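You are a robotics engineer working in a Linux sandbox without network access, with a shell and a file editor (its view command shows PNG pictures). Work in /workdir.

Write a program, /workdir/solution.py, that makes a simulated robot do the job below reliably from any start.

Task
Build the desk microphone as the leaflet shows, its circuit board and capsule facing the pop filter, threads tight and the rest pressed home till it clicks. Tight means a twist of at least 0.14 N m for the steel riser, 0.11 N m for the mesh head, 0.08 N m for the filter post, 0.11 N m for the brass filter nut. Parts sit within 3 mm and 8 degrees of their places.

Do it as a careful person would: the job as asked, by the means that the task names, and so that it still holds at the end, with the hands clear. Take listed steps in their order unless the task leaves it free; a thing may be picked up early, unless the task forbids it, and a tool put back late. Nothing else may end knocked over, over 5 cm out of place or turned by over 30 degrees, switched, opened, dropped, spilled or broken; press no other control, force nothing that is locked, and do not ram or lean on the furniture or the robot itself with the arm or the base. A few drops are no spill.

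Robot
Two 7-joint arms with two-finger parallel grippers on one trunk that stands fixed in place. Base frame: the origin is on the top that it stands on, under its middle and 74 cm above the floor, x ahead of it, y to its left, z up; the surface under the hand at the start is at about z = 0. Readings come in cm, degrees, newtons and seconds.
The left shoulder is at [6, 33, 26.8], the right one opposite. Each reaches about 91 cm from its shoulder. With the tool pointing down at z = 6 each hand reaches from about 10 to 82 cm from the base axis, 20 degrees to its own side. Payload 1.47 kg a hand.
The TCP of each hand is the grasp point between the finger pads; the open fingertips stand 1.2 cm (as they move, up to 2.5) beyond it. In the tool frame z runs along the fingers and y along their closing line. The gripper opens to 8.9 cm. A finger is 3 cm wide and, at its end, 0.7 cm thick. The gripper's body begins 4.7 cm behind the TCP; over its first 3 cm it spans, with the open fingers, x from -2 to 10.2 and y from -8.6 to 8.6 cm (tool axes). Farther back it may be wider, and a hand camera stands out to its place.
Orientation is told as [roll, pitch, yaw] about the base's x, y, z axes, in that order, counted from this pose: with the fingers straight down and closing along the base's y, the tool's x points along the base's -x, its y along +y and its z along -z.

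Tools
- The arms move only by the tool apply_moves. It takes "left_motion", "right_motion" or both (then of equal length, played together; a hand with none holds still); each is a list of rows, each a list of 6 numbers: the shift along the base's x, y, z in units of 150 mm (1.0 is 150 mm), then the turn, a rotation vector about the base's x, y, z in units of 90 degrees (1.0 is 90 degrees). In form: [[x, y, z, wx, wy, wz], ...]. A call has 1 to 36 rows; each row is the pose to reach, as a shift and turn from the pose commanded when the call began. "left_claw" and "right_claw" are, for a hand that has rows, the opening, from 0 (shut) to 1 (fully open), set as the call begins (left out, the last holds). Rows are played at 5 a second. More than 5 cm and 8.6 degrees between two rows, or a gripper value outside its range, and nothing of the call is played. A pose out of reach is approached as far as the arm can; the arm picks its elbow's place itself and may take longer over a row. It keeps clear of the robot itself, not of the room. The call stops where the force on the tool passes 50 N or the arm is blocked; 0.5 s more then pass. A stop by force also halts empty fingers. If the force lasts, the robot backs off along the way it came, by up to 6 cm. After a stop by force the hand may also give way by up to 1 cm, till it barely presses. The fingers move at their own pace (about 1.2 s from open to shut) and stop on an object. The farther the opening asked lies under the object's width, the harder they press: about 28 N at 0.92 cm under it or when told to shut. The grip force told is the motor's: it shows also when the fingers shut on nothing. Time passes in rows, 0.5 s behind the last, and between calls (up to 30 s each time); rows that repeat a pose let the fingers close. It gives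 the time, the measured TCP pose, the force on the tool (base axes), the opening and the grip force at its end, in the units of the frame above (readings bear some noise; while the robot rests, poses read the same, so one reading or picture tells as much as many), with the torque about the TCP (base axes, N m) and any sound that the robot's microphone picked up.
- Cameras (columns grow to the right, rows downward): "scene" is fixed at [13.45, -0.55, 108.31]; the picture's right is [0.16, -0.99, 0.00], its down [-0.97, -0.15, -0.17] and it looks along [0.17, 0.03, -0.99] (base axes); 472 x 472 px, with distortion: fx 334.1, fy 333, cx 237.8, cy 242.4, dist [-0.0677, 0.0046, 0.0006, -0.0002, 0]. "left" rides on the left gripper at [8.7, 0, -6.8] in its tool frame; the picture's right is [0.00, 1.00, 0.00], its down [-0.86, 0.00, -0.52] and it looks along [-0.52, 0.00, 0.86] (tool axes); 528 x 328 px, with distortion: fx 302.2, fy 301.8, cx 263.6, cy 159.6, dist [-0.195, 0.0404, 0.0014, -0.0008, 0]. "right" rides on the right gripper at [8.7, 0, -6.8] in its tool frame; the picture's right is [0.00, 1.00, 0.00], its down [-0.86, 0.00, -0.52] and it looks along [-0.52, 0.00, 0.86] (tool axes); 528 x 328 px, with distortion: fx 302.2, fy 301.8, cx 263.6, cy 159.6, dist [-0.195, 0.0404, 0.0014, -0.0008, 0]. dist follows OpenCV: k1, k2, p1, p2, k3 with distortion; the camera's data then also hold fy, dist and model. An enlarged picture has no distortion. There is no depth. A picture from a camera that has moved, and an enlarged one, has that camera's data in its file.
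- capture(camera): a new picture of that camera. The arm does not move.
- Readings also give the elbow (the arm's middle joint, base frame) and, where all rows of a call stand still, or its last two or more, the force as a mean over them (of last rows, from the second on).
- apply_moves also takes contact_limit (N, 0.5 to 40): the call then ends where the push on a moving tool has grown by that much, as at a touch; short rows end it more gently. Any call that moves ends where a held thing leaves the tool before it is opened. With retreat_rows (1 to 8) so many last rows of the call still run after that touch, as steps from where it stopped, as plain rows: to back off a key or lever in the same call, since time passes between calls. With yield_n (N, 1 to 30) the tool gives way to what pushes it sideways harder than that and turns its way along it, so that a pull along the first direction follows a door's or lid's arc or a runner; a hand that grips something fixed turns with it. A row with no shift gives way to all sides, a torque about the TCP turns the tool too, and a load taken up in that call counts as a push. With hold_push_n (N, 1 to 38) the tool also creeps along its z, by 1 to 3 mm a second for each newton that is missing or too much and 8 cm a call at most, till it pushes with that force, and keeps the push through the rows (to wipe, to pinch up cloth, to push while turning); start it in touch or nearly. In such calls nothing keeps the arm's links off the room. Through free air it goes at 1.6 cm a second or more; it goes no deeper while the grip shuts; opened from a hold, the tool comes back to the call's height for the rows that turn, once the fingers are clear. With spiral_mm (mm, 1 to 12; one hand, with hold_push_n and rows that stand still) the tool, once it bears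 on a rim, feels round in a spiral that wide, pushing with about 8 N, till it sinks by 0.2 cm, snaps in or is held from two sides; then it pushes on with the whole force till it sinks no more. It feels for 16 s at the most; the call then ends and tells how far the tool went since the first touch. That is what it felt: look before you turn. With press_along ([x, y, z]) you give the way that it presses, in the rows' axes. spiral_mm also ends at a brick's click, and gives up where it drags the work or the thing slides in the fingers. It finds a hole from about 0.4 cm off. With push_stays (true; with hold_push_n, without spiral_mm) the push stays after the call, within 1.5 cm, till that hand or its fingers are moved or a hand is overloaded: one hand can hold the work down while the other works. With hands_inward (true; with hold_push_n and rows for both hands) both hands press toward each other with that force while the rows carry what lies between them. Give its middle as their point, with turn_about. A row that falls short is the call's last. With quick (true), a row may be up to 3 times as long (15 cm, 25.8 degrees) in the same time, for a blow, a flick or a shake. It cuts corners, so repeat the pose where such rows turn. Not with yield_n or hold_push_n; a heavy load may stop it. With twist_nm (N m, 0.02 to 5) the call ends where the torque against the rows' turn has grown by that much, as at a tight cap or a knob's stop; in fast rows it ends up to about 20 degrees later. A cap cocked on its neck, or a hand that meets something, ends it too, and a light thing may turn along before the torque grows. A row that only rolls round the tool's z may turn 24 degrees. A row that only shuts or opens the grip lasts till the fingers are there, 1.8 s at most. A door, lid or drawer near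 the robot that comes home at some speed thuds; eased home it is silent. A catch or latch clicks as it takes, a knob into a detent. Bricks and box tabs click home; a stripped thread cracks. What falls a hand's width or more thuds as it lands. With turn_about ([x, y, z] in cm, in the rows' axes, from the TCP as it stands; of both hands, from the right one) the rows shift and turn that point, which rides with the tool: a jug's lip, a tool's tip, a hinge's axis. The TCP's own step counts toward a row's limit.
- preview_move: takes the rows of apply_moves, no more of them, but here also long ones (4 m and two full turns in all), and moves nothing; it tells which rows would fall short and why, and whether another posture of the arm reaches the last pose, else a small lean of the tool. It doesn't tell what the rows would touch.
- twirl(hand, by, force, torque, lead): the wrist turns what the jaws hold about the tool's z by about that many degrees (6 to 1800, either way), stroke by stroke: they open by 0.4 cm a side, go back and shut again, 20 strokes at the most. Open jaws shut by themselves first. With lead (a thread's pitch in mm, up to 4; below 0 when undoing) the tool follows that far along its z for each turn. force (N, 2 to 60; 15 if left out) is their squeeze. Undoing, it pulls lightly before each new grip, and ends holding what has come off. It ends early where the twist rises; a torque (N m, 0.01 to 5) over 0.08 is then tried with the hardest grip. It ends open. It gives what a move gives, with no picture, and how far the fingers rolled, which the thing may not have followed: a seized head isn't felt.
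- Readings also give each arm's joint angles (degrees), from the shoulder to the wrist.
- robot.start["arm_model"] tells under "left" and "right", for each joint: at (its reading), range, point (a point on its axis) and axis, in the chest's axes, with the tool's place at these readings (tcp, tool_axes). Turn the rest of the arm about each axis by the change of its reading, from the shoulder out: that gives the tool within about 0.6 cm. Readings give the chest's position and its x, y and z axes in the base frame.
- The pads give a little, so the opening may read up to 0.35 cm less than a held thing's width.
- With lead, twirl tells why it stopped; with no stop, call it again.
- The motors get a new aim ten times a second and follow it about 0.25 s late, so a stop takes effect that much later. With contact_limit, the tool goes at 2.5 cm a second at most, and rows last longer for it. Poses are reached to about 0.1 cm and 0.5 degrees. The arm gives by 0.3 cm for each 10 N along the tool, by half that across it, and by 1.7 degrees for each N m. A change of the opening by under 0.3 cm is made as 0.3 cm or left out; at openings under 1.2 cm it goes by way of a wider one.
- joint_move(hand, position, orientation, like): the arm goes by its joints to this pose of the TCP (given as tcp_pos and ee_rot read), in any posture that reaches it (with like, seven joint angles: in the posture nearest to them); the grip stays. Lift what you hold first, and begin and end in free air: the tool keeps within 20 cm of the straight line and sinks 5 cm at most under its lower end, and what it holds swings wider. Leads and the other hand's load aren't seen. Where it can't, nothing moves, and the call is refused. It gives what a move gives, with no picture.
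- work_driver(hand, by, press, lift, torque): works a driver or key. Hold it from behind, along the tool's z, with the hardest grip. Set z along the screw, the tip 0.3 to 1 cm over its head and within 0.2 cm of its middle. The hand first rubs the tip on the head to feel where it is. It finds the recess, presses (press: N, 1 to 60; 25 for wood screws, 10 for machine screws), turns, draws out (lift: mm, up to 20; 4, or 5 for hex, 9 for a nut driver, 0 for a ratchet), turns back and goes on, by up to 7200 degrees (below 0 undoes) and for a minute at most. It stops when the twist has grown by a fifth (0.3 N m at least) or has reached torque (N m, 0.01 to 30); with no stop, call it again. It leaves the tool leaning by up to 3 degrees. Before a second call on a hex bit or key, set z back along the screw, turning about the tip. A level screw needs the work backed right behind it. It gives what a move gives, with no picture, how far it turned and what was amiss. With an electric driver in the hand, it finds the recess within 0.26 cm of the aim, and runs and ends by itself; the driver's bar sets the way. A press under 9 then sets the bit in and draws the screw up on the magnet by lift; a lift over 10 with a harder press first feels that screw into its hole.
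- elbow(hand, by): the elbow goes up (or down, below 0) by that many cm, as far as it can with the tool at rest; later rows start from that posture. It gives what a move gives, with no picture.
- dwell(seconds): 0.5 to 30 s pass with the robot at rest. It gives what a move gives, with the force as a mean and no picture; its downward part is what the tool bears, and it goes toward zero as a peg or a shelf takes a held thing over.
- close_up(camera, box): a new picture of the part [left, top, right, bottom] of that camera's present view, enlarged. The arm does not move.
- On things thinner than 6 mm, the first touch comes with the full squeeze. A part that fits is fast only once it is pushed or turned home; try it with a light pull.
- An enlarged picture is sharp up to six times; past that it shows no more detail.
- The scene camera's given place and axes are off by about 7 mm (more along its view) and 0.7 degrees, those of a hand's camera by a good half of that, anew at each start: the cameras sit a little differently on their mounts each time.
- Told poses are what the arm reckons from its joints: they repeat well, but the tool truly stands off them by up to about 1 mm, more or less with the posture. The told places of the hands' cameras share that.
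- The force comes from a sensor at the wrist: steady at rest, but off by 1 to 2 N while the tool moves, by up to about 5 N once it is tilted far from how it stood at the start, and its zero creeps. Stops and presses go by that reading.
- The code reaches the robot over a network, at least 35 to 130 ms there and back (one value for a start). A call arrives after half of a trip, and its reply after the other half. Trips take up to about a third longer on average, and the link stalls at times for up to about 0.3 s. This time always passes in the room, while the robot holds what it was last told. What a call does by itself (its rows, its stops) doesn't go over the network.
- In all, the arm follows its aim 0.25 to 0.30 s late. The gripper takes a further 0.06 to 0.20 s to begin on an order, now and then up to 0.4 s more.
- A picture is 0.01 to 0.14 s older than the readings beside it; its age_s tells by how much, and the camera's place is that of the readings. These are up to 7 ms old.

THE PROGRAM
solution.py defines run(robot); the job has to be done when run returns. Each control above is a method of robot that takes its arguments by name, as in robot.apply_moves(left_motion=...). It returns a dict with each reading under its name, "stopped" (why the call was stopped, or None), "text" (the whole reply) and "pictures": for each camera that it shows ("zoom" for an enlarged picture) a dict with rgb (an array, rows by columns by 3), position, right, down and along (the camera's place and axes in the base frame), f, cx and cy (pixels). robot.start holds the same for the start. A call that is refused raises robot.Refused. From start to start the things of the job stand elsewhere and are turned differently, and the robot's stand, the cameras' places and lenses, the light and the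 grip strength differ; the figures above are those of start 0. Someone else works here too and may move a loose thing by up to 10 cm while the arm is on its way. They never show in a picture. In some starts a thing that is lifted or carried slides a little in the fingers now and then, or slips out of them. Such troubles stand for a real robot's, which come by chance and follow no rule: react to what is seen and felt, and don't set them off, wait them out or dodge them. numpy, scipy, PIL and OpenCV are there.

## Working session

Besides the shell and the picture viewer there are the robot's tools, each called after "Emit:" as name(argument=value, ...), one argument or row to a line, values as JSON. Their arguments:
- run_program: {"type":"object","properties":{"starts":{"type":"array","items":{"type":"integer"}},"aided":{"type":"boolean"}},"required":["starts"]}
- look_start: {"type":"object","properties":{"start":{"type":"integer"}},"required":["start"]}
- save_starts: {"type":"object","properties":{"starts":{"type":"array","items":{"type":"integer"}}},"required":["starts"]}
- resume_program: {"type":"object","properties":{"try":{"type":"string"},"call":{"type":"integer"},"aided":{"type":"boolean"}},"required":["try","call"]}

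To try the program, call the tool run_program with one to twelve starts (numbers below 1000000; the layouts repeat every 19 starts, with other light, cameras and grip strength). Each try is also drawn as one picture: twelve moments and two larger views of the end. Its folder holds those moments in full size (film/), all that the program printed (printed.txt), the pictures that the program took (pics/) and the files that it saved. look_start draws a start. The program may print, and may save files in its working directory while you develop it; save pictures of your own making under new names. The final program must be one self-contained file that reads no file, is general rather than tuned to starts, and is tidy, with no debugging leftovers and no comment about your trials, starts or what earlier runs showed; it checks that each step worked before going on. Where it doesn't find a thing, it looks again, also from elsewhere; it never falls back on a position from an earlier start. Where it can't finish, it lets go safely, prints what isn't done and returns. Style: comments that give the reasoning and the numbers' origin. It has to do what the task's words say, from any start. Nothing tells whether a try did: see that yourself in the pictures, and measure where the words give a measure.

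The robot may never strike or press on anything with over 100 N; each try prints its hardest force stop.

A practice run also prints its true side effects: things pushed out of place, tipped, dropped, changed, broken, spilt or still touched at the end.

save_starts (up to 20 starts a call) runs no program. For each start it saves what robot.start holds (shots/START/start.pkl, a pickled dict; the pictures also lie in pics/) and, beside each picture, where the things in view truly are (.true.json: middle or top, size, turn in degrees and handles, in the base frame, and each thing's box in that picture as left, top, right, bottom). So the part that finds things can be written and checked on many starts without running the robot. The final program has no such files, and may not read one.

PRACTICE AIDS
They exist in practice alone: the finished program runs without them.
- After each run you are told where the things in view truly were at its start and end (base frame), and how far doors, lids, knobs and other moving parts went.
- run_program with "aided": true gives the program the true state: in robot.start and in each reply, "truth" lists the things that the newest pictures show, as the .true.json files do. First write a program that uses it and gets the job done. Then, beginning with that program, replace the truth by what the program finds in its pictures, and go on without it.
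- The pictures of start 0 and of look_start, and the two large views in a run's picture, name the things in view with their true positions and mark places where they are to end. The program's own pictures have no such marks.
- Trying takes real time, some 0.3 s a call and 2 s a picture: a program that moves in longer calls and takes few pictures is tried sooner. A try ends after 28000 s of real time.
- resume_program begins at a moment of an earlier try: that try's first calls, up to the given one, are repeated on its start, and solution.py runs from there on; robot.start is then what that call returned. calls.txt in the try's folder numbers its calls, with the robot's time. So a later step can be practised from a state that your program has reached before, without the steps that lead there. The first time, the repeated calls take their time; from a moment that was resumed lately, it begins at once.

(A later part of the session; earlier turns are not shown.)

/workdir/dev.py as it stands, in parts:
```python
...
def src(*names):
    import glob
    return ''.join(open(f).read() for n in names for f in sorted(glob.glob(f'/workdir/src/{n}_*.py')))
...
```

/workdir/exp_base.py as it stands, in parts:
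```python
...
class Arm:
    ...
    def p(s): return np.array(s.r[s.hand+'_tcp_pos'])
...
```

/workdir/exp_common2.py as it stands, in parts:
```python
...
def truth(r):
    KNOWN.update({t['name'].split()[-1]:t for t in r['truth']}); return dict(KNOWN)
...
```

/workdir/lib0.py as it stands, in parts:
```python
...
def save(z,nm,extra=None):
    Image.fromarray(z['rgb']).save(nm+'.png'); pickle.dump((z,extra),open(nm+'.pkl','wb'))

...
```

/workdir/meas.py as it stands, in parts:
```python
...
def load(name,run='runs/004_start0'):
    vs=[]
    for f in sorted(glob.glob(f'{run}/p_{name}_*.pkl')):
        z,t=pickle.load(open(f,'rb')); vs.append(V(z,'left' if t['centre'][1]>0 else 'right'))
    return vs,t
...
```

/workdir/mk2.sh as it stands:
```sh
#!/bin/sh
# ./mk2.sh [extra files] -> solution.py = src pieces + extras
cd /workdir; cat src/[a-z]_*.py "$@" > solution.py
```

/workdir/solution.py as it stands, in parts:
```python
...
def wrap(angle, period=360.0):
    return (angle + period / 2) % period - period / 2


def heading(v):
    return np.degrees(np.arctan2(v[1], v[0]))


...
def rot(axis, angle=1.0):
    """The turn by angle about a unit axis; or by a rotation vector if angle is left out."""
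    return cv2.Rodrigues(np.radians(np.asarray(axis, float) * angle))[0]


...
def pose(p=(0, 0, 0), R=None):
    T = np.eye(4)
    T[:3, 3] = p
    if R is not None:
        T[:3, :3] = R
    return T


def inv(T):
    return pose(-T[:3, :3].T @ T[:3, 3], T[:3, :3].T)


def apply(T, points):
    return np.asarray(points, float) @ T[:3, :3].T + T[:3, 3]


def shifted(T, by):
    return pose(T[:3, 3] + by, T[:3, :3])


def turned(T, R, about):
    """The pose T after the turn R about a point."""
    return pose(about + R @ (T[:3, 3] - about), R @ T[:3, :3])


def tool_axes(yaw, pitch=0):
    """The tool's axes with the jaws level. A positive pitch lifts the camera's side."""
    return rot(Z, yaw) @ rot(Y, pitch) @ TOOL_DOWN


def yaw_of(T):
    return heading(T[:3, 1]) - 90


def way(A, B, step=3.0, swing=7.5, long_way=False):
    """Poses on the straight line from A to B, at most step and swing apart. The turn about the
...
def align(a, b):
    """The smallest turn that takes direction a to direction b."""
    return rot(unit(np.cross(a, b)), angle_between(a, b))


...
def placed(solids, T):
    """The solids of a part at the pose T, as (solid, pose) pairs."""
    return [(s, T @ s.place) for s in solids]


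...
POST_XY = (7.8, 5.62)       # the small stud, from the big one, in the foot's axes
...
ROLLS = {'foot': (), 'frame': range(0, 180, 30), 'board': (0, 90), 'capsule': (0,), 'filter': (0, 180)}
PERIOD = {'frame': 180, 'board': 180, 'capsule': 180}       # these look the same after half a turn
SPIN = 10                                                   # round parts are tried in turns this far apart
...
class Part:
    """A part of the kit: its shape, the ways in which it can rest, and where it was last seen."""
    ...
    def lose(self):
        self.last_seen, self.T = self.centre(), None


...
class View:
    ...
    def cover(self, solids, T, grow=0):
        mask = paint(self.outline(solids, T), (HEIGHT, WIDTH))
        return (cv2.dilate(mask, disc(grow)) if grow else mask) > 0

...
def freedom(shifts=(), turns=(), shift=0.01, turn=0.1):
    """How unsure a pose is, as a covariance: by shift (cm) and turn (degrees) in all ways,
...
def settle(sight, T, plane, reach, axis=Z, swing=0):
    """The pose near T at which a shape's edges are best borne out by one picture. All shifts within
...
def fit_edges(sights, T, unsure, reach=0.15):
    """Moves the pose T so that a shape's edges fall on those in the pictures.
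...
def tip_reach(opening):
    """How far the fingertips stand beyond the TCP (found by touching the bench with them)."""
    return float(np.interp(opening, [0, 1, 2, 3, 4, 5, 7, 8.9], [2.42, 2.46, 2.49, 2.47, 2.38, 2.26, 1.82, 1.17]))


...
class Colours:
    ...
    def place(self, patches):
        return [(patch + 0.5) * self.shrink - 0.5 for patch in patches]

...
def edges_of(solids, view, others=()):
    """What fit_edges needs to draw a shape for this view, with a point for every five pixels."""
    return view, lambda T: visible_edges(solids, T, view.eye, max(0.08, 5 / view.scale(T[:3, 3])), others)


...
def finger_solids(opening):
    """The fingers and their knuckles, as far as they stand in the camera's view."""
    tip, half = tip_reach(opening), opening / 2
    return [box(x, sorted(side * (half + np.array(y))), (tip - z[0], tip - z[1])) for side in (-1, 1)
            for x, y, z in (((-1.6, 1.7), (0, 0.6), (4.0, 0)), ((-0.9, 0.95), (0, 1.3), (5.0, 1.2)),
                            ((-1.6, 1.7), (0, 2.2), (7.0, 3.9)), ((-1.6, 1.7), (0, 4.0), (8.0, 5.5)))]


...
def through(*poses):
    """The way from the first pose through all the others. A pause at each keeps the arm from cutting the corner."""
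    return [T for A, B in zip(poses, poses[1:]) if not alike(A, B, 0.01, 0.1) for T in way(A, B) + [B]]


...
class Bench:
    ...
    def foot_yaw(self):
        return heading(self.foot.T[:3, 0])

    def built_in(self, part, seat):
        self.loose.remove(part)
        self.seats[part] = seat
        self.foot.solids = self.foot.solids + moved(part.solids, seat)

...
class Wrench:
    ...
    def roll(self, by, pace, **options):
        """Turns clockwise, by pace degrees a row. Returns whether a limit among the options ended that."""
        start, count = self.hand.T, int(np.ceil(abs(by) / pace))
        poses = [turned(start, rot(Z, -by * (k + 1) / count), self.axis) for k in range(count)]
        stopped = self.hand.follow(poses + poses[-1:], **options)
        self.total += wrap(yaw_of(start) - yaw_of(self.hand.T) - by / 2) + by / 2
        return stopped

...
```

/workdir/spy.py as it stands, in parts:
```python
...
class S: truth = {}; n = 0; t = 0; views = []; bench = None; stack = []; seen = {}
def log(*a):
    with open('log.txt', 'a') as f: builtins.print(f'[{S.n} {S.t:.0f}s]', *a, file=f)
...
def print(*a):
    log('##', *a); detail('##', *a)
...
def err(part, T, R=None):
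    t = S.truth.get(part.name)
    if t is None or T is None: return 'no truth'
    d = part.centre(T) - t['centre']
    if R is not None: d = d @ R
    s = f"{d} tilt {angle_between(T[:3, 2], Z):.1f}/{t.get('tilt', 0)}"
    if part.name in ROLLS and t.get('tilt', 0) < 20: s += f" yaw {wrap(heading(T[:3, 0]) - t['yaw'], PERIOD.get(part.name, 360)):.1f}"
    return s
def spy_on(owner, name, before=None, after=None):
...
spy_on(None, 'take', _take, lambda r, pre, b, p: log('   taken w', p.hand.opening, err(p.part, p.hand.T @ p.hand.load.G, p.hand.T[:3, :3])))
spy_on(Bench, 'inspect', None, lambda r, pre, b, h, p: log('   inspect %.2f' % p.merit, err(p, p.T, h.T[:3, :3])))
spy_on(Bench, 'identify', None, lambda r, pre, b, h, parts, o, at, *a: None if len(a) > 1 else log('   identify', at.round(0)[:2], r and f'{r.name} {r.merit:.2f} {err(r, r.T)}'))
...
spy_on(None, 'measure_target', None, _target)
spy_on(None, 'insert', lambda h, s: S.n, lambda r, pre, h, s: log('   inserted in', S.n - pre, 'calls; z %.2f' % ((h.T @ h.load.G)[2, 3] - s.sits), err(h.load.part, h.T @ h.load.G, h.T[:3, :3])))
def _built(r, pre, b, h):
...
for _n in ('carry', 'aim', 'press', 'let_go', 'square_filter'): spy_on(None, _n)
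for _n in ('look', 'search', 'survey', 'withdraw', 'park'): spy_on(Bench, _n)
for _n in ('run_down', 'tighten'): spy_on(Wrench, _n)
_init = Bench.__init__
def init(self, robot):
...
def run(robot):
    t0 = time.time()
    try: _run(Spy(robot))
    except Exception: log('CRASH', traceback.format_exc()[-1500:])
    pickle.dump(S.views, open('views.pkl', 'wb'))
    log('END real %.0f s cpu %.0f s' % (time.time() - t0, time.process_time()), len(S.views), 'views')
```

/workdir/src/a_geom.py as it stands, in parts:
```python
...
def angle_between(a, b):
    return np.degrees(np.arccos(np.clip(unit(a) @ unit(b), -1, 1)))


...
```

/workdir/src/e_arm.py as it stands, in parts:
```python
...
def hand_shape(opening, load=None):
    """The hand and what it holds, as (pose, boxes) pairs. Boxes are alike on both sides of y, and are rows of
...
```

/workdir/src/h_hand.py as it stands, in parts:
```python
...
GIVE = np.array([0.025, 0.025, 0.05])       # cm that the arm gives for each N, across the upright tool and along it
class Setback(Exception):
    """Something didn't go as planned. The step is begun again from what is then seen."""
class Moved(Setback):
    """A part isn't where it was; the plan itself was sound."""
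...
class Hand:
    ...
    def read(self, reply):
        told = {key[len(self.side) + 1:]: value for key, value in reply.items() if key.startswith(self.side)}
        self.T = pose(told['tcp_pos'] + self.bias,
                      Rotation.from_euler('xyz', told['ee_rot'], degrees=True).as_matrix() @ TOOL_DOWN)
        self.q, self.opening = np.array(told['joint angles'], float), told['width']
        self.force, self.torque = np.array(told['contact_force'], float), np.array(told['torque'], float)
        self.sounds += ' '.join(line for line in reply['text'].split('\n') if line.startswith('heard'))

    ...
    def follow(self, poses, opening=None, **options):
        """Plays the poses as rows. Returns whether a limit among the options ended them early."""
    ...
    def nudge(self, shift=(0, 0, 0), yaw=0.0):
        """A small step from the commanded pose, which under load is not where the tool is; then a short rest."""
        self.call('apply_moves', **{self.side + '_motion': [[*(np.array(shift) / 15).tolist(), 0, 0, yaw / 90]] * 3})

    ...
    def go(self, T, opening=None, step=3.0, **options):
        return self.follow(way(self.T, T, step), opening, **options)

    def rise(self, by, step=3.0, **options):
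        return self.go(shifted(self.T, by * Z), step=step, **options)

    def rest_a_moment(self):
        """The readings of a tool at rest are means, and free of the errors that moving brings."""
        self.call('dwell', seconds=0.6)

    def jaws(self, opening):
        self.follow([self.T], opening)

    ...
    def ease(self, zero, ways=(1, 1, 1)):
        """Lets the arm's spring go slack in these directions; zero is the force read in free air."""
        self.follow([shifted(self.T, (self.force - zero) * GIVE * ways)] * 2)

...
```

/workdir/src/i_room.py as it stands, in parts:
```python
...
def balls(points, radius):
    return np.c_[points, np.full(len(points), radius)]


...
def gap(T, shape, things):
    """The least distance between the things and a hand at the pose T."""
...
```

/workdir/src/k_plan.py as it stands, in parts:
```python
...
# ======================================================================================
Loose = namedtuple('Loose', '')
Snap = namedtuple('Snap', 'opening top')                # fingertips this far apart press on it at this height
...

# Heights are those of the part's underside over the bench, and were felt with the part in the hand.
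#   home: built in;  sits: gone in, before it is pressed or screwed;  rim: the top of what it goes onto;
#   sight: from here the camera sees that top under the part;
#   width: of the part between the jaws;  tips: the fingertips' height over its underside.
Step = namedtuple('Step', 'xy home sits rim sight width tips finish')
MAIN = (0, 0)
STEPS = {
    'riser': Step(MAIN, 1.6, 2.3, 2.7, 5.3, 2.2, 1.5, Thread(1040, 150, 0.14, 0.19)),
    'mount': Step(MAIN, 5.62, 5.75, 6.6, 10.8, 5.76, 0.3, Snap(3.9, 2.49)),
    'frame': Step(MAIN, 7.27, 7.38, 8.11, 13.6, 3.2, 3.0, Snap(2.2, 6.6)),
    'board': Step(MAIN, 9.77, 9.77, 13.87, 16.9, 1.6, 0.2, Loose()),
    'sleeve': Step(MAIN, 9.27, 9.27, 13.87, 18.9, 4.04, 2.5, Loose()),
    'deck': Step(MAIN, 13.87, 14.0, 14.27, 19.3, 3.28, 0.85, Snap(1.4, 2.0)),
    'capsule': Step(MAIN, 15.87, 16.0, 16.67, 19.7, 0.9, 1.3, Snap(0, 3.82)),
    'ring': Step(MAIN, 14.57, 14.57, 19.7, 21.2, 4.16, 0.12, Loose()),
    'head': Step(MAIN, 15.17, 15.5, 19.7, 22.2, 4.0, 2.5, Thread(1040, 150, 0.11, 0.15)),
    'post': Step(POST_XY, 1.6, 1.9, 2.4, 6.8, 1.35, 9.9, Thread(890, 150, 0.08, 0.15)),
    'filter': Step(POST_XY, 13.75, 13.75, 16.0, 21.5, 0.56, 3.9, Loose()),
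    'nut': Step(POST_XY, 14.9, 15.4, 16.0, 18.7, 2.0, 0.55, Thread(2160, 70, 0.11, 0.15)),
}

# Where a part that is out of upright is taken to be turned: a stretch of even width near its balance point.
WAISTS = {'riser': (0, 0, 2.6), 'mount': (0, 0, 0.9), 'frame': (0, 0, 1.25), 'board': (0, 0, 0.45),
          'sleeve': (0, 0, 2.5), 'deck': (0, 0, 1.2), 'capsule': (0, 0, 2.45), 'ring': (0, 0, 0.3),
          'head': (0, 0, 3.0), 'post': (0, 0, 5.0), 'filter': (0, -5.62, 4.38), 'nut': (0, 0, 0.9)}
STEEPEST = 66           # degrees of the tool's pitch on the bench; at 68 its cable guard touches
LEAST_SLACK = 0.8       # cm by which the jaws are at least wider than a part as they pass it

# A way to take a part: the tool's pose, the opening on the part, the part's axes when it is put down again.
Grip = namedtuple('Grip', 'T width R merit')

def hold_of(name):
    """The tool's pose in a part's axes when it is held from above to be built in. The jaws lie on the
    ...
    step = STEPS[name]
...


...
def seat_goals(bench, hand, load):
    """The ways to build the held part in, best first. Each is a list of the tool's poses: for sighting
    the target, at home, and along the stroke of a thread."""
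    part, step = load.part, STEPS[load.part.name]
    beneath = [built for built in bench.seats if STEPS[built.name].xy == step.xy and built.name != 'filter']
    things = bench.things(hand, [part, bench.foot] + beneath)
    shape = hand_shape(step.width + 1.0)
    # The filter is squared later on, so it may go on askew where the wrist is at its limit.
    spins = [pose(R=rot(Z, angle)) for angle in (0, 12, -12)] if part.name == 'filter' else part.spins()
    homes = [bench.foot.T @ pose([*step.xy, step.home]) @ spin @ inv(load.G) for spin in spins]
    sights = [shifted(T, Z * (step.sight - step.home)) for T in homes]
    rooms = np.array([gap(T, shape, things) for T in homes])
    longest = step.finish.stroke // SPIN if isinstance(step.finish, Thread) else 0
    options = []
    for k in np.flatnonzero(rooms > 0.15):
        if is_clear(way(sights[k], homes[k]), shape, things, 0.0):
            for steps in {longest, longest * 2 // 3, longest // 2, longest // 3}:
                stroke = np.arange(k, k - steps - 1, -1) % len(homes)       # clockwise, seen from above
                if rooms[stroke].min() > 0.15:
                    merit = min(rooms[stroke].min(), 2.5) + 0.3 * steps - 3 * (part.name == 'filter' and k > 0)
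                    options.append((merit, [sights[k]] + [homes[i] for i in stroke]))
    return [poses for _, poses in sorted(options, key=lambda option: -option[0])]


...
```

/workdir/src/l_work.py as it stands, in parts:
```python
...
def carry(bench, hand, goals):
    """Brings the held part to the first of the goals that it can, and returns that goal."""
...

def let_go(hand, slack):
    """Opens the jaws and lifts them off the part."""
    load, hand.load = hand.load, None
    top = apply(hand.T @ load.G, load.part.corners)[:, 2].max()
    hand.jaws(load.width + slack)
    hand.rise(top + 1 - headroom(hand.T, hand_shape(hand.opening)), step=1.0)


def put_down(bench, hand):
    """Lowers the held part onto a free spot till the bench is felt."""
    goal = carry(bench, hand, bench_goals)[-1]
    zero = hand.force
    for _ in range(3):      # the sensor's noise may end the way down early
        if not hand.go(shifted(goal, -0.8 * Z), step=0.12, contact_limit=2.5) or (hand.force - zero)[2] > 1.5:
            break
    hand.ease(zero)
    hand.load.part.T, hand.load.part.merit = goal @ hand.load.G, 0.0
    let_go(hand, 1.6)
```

```bash
cd /workdir && python3 - <<'E'
def sub(f,a,b,n=1):
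    s=open(f'src/{f}').read()
    assert s.count(a)>=1,(f,a)
    open(f'src/{f}','w').write(s.replace(a,b,n))
sub('h_hand.py',"""        self.follow([shifted(self.T, (self.force - zero) * GIVE * ways)] * 2)""","""        self.nudge((self.force - zero) * GIVE * ways)""")
s=open('src/k_plan.py').read()
a=s.index("Loose = namedtuple"); b=s.index("# Where a part that is out of upright")
s=s[:a]+'''# Heights are those of the part's underside over the bench, and were felt with the part in the hand.
#   home: built in;  sits: gone in, before it is pressed or screwed;  rim: the top of what it goes onto;
#   sight: from here the camera sees that top under the part;
#   width: of the part between the jaws;  tips: the fingertips' height over its underside.
# A part that snaps is held just over a shoulder: the fingers slide at about the force that it takes.
Step = namedtuple('Step', 'xy home sits rim sight width tips')
MAIN = (0, 0)
STEPS = {
    'riser': Step(MAIN, 1.6, 2.15, 2.7, 5.3, 2.2, 1.5),
    'mount': Step(MAIN, 5.62, 5.75, 6.6, 10.8, 4.6, 1.6),
    'frame': Step(MAIN, 7.27, 7.38, 8.11, 13.6, 3.2, 2.7),
    'board': Step(MAIN, 9.77, 9.77, 13.87, 16.9, 1.6, 0.2),
    'sleeve': Step(MAIN, 9.27, 9.27, 13.87, 18.9, 4.04, 2.5),
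    'deck': Step(MAIN, 13.87, 14.0, 14.27, 19.3, 3.28, 0.85),
    'capsule': Step(MAIN, 15.87, 16.0, 16.67, 19.7, 0.9, 1.2),
    'ring': Step(MAIN, 14.57, 14.57, 19.7, 21.2, 4.16, 0.12),
    'head': Step(MAIN, 15.17, 15.5, 19.7, 22.2, 4.0, 2.5),
    'post': Step(POST_XY, 1.6, 1.95, 2.4, 6.8, 1.35, 9.9),
    'filter': Step(POST_XY, 13.75, 13.75, 16.0, 21.5, 0.56, 3.9),
    'nut': Step(POST_XY, 14.9, 15.4, 16.0, 18.7, 2.0, 0.55),
}
SNAPS = ('mount', 'frame', 'deck', 'capsule')       # the other plain parts have no catch, and lie home by their weight

# turn: degrees till it seats;  stroke: the longest one;  rate: N m for each degree from there on (all felt by hand);
# tight: the task's twist;  goal: the twist aimed at. The post gets as much as the nut, which would else turn it on.
Thread = namedtuple('Thread', 'turn stroke rate tight goal')
THREADS = {'riser': Thread(1060, 150, 0.07, 0.14, 0.18), 'head': Thread(1060, 150, 0.09, 0.11, 0.15),
           'post': Thread(1060, 150, 0.008, 0.08, 0.15), 'nut': Thread(2160, 60, 0.004, 0.11, 0.15)}

'''+s[b:]
s=s.replace("step.finish.stroke // SPIN if isinstance(step.finish, Thread) else 0","THREADS[part.name].stroke // SPIN if part.name in THREADS else 0")
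open('src/k_plan.py','w').write(s)
E
cat > src/m_build.py <<'E'
# ======================================================================================
# Building a part in.
# ======================================================================================
def measure_foot(bench, hand):
    """Measures the foot anew by its outline: it may have been moved, or have turned with a thread."""
    view, foot = hand.view(), bench.foot
    if hand.load:
        view.blocked |= view.cover(hand.load.part.solids, hand.T @ hand.load.G, 6)
    sight = edges_of(foot.solids, view)
    T = settle(sight, foot.T, (X, Y), 1.5, Z, 6)
    T, support = fit_edges([sight], T, freedom([0.5 * X, 0.5 * Y], [3 * Z]))
    if support < 0.25:
        foot.lose()
        raise Moved("the foot isn't where it was")
    foot.T = T
    return support


def measure_held(hand):
    """Measures how the part sits in the fingers. They fix it along y, but it can slide and swivel between them."""
    part, G = hand.load[:2]
    view = hand.view(apply(hand.T @ G, part.corners), 1.3)
    view.blocked[:] = False
    sight = edges_of(part.solids, view, placed(finger_solids(hand.opening)[::4], hand.T))
    x, y, z = hand.T[:3, :3].T
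    fits = []
    for slid in (0, 0.35, 0.7, 1.1):
        T = settle(sight, shifted(hand.T @ G, slid * z), (x, 0.3 * y), 0.8, y, 10)
        T, support = fit_edges([sight], T, freedom([0.3 * x, 0.1 * y, (0.2 if slid else 0.05) * z], [3 * y]))
        fits.append((support - 0.05 * bool(slid), T))
    support, T = max(fits, key=lambda fit: fit[0])
    hand.load = hand.load._replace(G=inv(hand.T) @ T)
    return support


def measure_target(bench, hand, step):
    """Measures the top of what the part goes onto, and returns the foot's pose that goes with it."""
    foot, part = bench.foot, hand.load.part
    target = [solid for solid in foot.solids[1:] if np.linalg.norm(solid.place[:2, 3] - step.xy) < 1
              and apply(solid.place, solid.corners())[:, 2].max() > step.rim - 5.6]
    others = placed([solid for solid in foot.solids if solid not in target], foot.T)
    corners = np.vstack([apply(foot.T @ solid.place, solid.corners()) for solid in target])
    view = hand.view(corners[corners[:, 2] > step.rim - 5.6], 1.0)
    view.blocked |= view.cover(part.solids, hand.T @ hand.load.G, 4)
    sight = edges_of(target, view, others)
    T = settle(sight, foot.T, (X, Y), 0.6)
    return fit_edges([sight], T, freedom([0.3 * X, 0.3 * Y], [2 * Z] * (part.name == 'board')))


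def aim(bench, hand, step, goal):
    """Brings the held part right over its seat."""
    spin = inv(bench.foot.T @ pose([*step.xy, step.home])) @ goal[1] @ hand.load.G
    measure_foot(bench, hand)
    measure_held(hand)
    T, support = measure_target(bench, hand, step)
    over = T @ pose([*step.xy, step.rim + 0.8]) @ spin
    over[:3, :3] = align(over[:3, 2], Z) @ over[:3, :3]
    hand.follow(way(hand.T, over @ inv(hand.load.G), 1.0) + [over @ inv(hand.load.G)])


def insert(hand, step, zero):
    """Lowers the part till it sits, and tells whether it does. Where it stops short, it is pushed
    lightly, and then felt round with."""
    def short():
        return (hand.T @ hand.load.G)[2, 3] - step.sits

    for _ in range(6):
        if not hand.rise(-short() - 0.6, step=0.15, contact_limit=3):
            return False        # there is nothing under it
        before = short()
        hand.push(5)
        if short() < 0.25:
            hand.ease(zero, (1, 1, 0))
            return short() > -0.5
        if short() > before - 0.2:
            hand.push(8, spiral_mm=3)
        hand.ease(zero)
    return False


def press(hand, zero):
    """Presses the part till it clicks, which takes about 20 N. The arm's give turns up to half of a push
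    sideways, and that would cock the part; so each small step down also gives way to the force from the side."""
    for _ in range(30):
        push = hand.force - zero
        if 'snap' in hand.sounds or push[2] > 36:
            break
        hand.nudge(push * GIVE * [1, 1, 0] - 0.15 * Z)
    hand.ease(zero)
    return 'snap' in hand.sounds


class Wrench:
    """The hand at work on a thread: it turns the part through a window of yaws, lets go, and turns back."""

    def __init__(self, hand, load, window):
        self.hand, self.window, self.width = hand, window, load.width
        self.step, self.thread = STEPS[load.part.name], THREADS[load.part.name]
        self.axis, self.first = (hand.T @ load.G)[:3, 3], yaw_of(hand.T)
        self.total, self.slack, self.holding = 0.0, 0.0, True

    def used(self):
        """How far through the window the hand has come."""
        return wrap(self.first - yaw_of(self.hand.T) - self.window / 2) + self.window / 2

    def roll(self, by, pace, **options):
        """Turns clockwise, by pace degrees a row. Returns whether a limit among the options ended that."""
        start, count = self.hand.T, int(np.ceil(abs(by) / pace))
        axis, about = (start[:3, 2], start[:3, 3]) if pace > 8 else (-Z, self.axis)     # only a pure roll may be fast
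        poses = [turned(start, rot(axis, by * (k + 1) / count), about) for k in range(count)]
        return self.hand.follow(poses + poses[-1:], **options)

    def release(self):
        if self.holding:
            self.total, self.holding = self.total + self.used(), False
            self.hand.jaws(self.width + 1.0)

    def regrip(self):
        """Takes hold anew at the window's beginning."""
        hand, step = self.hand, self.step
        self.release()
        if self.used() > 20:
            self.roll(-self.used(), 22)
        height = step.sits - (step.sits - step.home) * min(1.0, self.total / self.thread.turn)
        start = pose([*self.axis[:2], height + step.tips + tip_reach(self.width)], tool_axes(self.first))
        hand.follow(way(hand.T, start) + [start] * 2)
        force, self.slack = hand.force, hand.torque[2]
        hand.jaws(0)
        self.holding = True
        if abs(hand.opening - self.width) > 0.4:
            raise Setback('the part that is to be screwed on is no longer between the jaws')
        self.axis[:2] += ((hand.force - force) * GIVE)[:2]      # the jaws have found the true axis

    def run_down(self):
        """Turns till the thread seats, and tells whether it does. The last strokes are slow, as a stop comes late."""
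        while self.total < 1.6 * self.thread.turn:
            fast = 0 < self.total < 0.8 * self.thread.turn - self.window
            if self.roll(self.window - self.used(), 20 if fast else 8, hold_push_n=3, twist_nm=0.15 if fast else 0.05) \
                    and self.draw_up(0.05) > 0.035:
                return True
            self.regrip()
        return False

    def draw_up(self, goal):
        """Turns in small steps till the thread bears this twist, and returns the most that it bore.
        The twist is read at rest, since a turning thread gives short peaks that are far higher."""
        self.regrip()
        rate, most, left = self.thread.rate, 0.0, 45 + goal / self.thread.rate
        while left > 0:
            twist = self.slack - self.hand.torque[2]
            most = max(most, twist)
            if twist > goal - 0.005:
                break
            by = np.clip((goal + 0.01 - twist) / rate, 0.5, 8) if twist > 0.015 else min(self.thread.goal / rate, 8)
            if self.used() + by > self.window + 2:
                self.regrip()
            self.hand.nudge(yaw=-by)
            left -= by
        return most


def filter_error(bench, hand):
    """By how many degrees the filter is turned from its place, going by a picture from above it."""
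    measure_foot(bench, hand)
    part = next(part for part in bench.seats if part.name == 'filter')
    T = bench.foot.T @ bench.seats[part]
    view = hand.view(apply(T, part.corners), 1.0)
    sight = edges_of(part.solids, view)
    T, support = fit_edges([sight], settle(sight, T, (X, Y), 1.0, Z, 15), freedom([0.3 * X, 0.3 * Y], [3 * Z], turn=0.5))
    return wrap(heading(T[:3, 0]) - bench.foot_yaw())


def square_filter(bench, hand, yaw):
    """The nut drags the filter round as it comes down. Shutting the jaws on the disc turns it back."""
    yaw = bench.foot_yaw() + 90 + 180 * round((yaw - bench.foot_yaw() - 90) / 180)
    over_nut = shifted(hand.T, 7 * Z)
    hand.go(over_nut, step=1.0)
    hand.jaws(7.2)
    hand.follow(through(over_nut, pose(over_nut[:3, 3], tool_axes(yaw))))
    filter_error(bench, hand)
    T = pose(apply(bench.foot.T @ pose([*POST_XY, 0]), [0, -5.0, 20.7]), tool_axes(bench.foot_yaw() + 90 + 180 * round((yaw - bench.foot_yaw() - 90) / 180)))
    over = shifted(T, Z * (over_nut[2, 3] - T[2, 3]))
    hand.follow(through(hand.T, over))
    hand.go(T, step=0.5, contact_limit=4)
    hand.jaws(0)
    hand.rest_a_moment()
    hand.jaws(5.0)
    hand.follow(through(hand.T, over))
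    filter_error(bench, hand)
    hand.jaws(3.0)
    hand.follow(through(hand.T, over_nut))


def build_in(bench, hand):
    part, step = hand.load.part, STEPS[hand.load.part.name]
    goal = carry(bench, hand, seat_goals)
    aim(bench, hand, step, goal)
    hand.rest_a_moment()
    over, zero, hand.sounds = hand.T, hand.force, ''
    if not insert(hand, step, zero):
        hand.follow(way(hand.T, over, 0.5) + through(over, goal[0]))
        raise Setback(f"the {part.name} doesn't go in")
    load, hand.load = hand.load, None
    if part.name in SNAPS:
        print(part.name, 'snap', press(hand, zero))
    hand.ease(zero)
    bench.built_in(part, pose([*step.xy, step.home]))
    if part.name in THREADS:
        wrench = Wrench(hand, load, SPIN * (len(goal) - 2))
        seated = wrench.run_down()
        if part.name == 'nut':
            wrench.release()
            square_filter(bench, hand, wrench.first - wrench.window / 2)
        twist = wrench.draw_up(wrench.thread.goal)
        wrench.release()
        print(part.name, seated, 'turned', round(wrench.total), 'twist', round(twist, 3))
        hand.rise(part.height - step.tips + 1, step=1.0)
        if part.name == 'nut':
            hand.rise(4.5)
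            hand.jaws(7.2)
            filter_error(bench, hand)
    else:
        let_go(hand, load, 1.0)


E
python3 - <<'E'
def sub(f,a,b,n=1):
    s=open(f'/workdir/{f}').read()
    assert s.count(a)>=1,(f,a)
    open(f'/workdir/{f}','w').write(s.replace(a,b,n))
sub('src/l_work.py','''def let_go(hand, slack):
    """Opens the jaws and lifts them off the part."""
    load, hand.load = hand.load, None
    top = apply(hand.T @ load.G, load.part.corners)[:, 2].max()
''','''def let_go(hand, load, slack):
    """Opens the jaws and lifts them off the part."""
    hand.load = None
    top = apply(hand.T @ load.G, load.part.corners)[:, 2].max() + 0.5       # the fingers may have slid down it
''')
sub('src/l_work.py','let_go(hand, 1.6)','let_go(hand, hand.load, 1.6)')
sub('spy.py',"spy_on(Bench, 'inspect', None, lambda r, pre, b, h, p: log('   inspect %.2f' % p.merit, err(p, p.T, h.T[:3, :3])))","spy_on(Bench, 'confirm', None, lambda r, pre, b, h, p, riv: log('   confirm', p.name, r, len(riv), '%.2f' % p.merit, err(p, p.T, h.T[:3, :3])))")
sub('spy.py',"lambda h, s: S.n, lambda r, pre, h, s: log('   inserted in',","lambda h, s, z: S.n, lambda r, pre, h, s, z: log('   inserted', r, 'in',")
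sub('spy.py',"('run_down', 'tighten')","('run_down', 'draw_up', 'regrip')")
sub('spy.py',"_init = Bench.__init__","""def _fe(r, pre, b, h):
    t, f = S.truth.get('filter'), S.truth.get('foot')
    log('   filter_error %.1f' % r, t and f and (wrap(t['yaw'] - f['yaw']), t['tilt']))
spy_on(None, 'filter_error', None, _fe)
def _survey(r, pre, b): np.save('clutter.npy', b.clutter.filled)
spy_on(Bench, 'survey', None, _survey)
def final():
    f = S.seen.get('foot'); out = []
    if not f: return
    R = rot(Z, f['yaw']); o = np.multiply(f['centre'], [1, 1, 0]) - R @ [1.9, 1.0, 0]
    for name, step in STEPS.items():
        t = S.seen.get(name)
        if t is None: out.append(name + ':unseen'); continue
        d = (np.array(t['centre']) - o) @ R - Part(name).middle - [*step.xy, step.home]
        out.append(f"{name} {d.round(1)} t{t['tilt']}" + (f" y{wrap(t['yaw'] - f['yaw'], PERIOD.get(name, 360)):.0f}" if name in ROLLS else ''))
    log('FINAL', '; '.join(out))
_init = Bench.__init__""")
sub('spy.py',"    pickle.dump(S.views","    try: final()\n    except Exception: log(traceback.format_exc()[-500:])\n    pickle.dump(S.views")
sub('spy.py',"('look', 'search', 'survey', 'withdraw', 'park')","('look', 'search', 'withdraw', 'park')")
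E
cat > /tmp/rolltest.py <<'E'
def run(robot):
    h=Hand(robot,'right')
    import time
    def tryit(tag,rows,**k):
        try:
            t=robot.dwell(seconds=0.5)['time_s']
            r=robot.apply_moves(right_motion=rows,**k); h.read(r); print(tag,'ok',round(r['time_s']-t,1),r['stopped'],r['right_ee_rot'],r['right_tcp_pos'])
        except robot.Refused as e: print(tag,'REFUSED',str(e)[:90])
    for sgn,tag,tilt,shift in ((-1,'pure',0,0),(1,'tilt.5',.5,0),(-1,'tilt2',2,0),(1,'shift.02',0,.02),(-1,'shift.1',0,.1),(1,'tilt5',5,0)):
        a=rot(X,tilt)@Z
        tryit(tag,[[shift*k/15,0,0,*(a*sgn*22*k/90).tolist()] for k in (1,2,3,3)])
    for lim in (0.05,0.1,0.15):
        tryit(f'tw{lim}',[[0,0,0,0,0,-20*k/90] for k in (1,2,3,4,5,5)],twist_nm=lim)
        h.go(pose(h.T[:3,3],tool_axes(0)))
E
cat src/[a-h]_*.py /tmp/rolltest.py > solution.py; OMP_NUM_THREADS=1 timeout 500 python3 plansim.py 0 9 17
```

```text
0 ris:Tl ris:Bl[150] mou:Bl fra:Tr fra:Bl boa:Br sle:Bl dec:Bl cap:Tr cap:Bl rin:Bl hea:Tr hea:Bl[150] pos:Br[150] fil:Br nut:Bl[40] 7s
9 ris:Tr ris:Bl[150] mou:Br fra:Sl fra:Tl fra:Br boa:Bl sle:Bl dec:Sl dec:Bl cap:Tr cap:Bl rin:Sl(7s) rin:Bl hea:Tr hea:Bl[150] pos:Br[150] fil:Sr fil:Bl nut:Bl[40] 15s
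17 ris:Tl ris:Bl[150] mou:Bl fra:Tl fra:Bl boa:Sr boa:Bl sle:Br dec:Bl cap:Tr cap:Br rin:Bl hea:Tl hea:Bl[150] pos:Br[150] fil:Br nut:Br[40] 10s
```

Emit:
run_program(
  starts=[0],
  aided=true,
)

```text
start 0: the program ran to its end; ended at 34 s after 21 calls; force stops 0; side effects: none; picture: runs/032_start0/film.png
truly, at the start (base frame, cm): cast microphone foot middle [40.1, 6.7, 1.4], turned 8.0 degrees; circuit board middle [22.9, 11.4, 2.0], turned -117.0 degrees; blue body sleeve middle [34.0, 32.1, 2.5], turned -63.0 degrees; red trim ring middle [11.4, -12.9, 0.3], turned 95.0 degrees; pop filter middle [39.6, -26.0, 3.9], turned 148.0 degrees; steel riser middle [20.9, 6.2, 1.1], turned 6.0 degrees; shock mount middle [35.5, 41.6, 1.3], turned 99.0 degrees; microphone frame middle [18.6, -2.4, 2.0], turned 58.0 degrees; copper capsule deck middle [27.2, -18.5, 1.4], turned -92.0 degrees; gold capsule middle [52.7, -20.6, 0.7], turned -24.0 degrees; mesh head middle [49.5, -9.1, 2.1], turned 176.0 degrees; filter post middle [57.5, -6.2, 7.2], turned -81.0 degrees; brass filter nut middle [35.0, -5.5, 0.7], turned -67.0 degrees; leaflet middle [65.6, 23.6, 13.3], turned -84.0 degrees; solder station heat knob middle [63.0, -49.1, 2.8], turned to 0.0 degrees (shut 0.0, open 270.0)
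truly, at the end (base frame, cm): cast microphone foot middle [40.1, 6.7, 1.4], turned 8.0 degrees; circuit board middle [22.9, 11.4, 2.0], turned -117.0 degrees; blue body sleeve middle [34.0, 32.1, 2.5], turned -63.0 degrees; red trim ring middle [11.4, -12.9, 0.3], turned 95.0 degrees; pop filter middle [39.6, -26.0, 3.9], turned 148.0 degrees; steel riser middle [20.9, 6.2, 1.1], turned 6.0 degrees; shock mount middle [35.5, 41.6, 1.3], turned 99.0 degrees; microphone frame middle [18.6, -2.4, 2.0], turned 58.0 degrees; copper capsule deck middle [27.2, -18.5, 1.4], turned -92.0 degrees; gold capsule middle [52.7, -20.6, 0.7], turned -24.0 degrees; mesh head middle [49.5, -9.1, 2.1], turned 176.0 degrees; filter post middle [57.5, -6.2, 7.2], turned -81.0 degrees; brass filter nut middle [35.0, -5.5, 0.7], turned -67.0 degrees; leaflet middle [65.6, 23.6, 13.3], turned -84.0 degrees; solder station heat knob middle [63.0, -49.1, 2.8], turned to 0.0 degrees (shut 0.0, open 270.0)
truly, parts that move: solder station heat knob turns from 0 (shut) to 270 (open) degrees: 0 at the start, 0 to 0 on the way, 0 at the end
pure ok 1.4 None [0.0, -0.1, -66.0] [43.08, -16.89, 26.28]
tilt.5 ok 1.4 None [0.2, -0.3, 0.1] [43.06, -16.95, 26.33]
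tilt2 ok 1.4 None [-0.7, 1.5, -66.1] [43.08, -16.91, 26.27]
shift.02 ok 1.4 None [-0.8, 1.5, 0.2] [43.14, -16.9, 26.24]
shift.1 ok 1.4 None [-0.9, 1.3, -66.1] [43.43, -16.91, 26.23]
tilt5 ok 1.4 None [2.2, -3.3, 0.0] [43.38, -16.91, 26.22]
tw0.05 ok 1.8 None [2.1, -3.2, -100.5] [43.44, -16.94, 26.28]
tw0.1 ok 1.8 None [0.0, -0.1, -99.9] [43.46, -16.94, 26.25]
tw0.15 ok 1.9 None [0.1, -0.1, -99.8] [43.43, -16.92, 26.24]
```

```bash
cd /workdir && python3 - <<'E'
def sub(f,a,b,n=1):
    s=open(f'/workdir/{f}').read()
    assert s.count(a)>=1,(f,a)
    open(f'/workdir/{f}','w').write(s.replace(a,b,n))
sub('src/m_build.py','''        axis, about = (start[:3, 2], start[:3, 3]) if pace > 8 else (-Z, self.axis)     # only a pure roll may be fast
        poses = [turned(start, rot(axis, by * (k + 1) / count), about) for k in range(count)]
''','''        poses = [turned(start, rot(Z, -by * (k + 1) / count), self.axis) for k in range(count)]
''')
sub('src/m_build.py','''        if self.used() > 20:
            self.roll(-self.used(), 22)
''','')
sub('src/m_build.py','''        hand.follow(way(hand.T, start) + [start] * 2)
''','''        swing = 22 if angle_between(hand.T[:3, 2], -Z) < 3 else 8      # only a row that just rolls may be that long
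        hand.follow(way(hand.T, start, swing=swing) + [start] * 3)
''')
E
cat > /tmp/t2.py <<'E'
from dev import *
exec(src(*'abcdefghijk'))
th=np.vstack([balls(apply(pose([*STEPS[n].xy,STEPS[n].home]),Part(n).cloud),0.15) for n in ('filter','head','sleeve','mount')])
for w in (2.0,2.7,3.0):
  print(w,[(a,round(gap(pose([*POST_XY,14.9])@pose(R=rot(Z,a))@hold_of('nut'),hand_shape(w),th),2)) for a in range(40,150,10)])
E
cp /tmp/t2.py /workdir/t2.py; python3 t2.py | sed 's/np.float64//g'; rm t2.py
```

```text
2.0 [(40, (-0.15)), (50, (-0.01)), (60, (0.23)), (70, (0.43)), (80, (0.55)), (90, (0.55)), (100, (0.55)), (110, (0.35)), (120, (0.13)), (130, (-0.09)), (140, (-0.15))]
2.7 [(40, (-0.15)), (50, (-0.01)), (60, (0.25)), (70, (0.56)), (80, (0.57)), (90, (0.61)), (100, (0.56)), (110, (0.42)), (120, (0.13)), (130, (-0.14)), (140, (-0.15))]
3.0 [(40, (-0.15)), (50, (-0.01)), (60, (0.32)), (70, (0.57)), (80, (0.58)), (90, (0.68)), (100, (0.59)), (110, (0.51)), (120, (0.15)), (130, (-0.14)), (140, (-0.15))]
```

```bash
cd /workdir && sed -i 's/np.flatnonzero(rooms > 0.15)/np.flatnonzero(rooms > 0.1)/; s/if rooms\[stroke\].min() > 0.15:/if rooms[stroke].min() > 0.1:/' src/k_plan.py && OMP_NUM_THREADS=1 timeout 500 python3 plansim.py 0 && ./mk2.sh spy.py && python3 -m pyflakes solution.py 2>/dev/null | head; python3 -c "import ast;ast.parse(open('solution.py').read())"
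```

```text
0 ris:Tl ris:Bl[150] mou:Bl fra:Tr fra:Bl boa:Br sle:Bl dec:Bl cap:Tr cap:Bl rin:Bl hea:Tr hea:Bl[150] pos:Br[150] fil:Br nut:Bl[60] 7s
```

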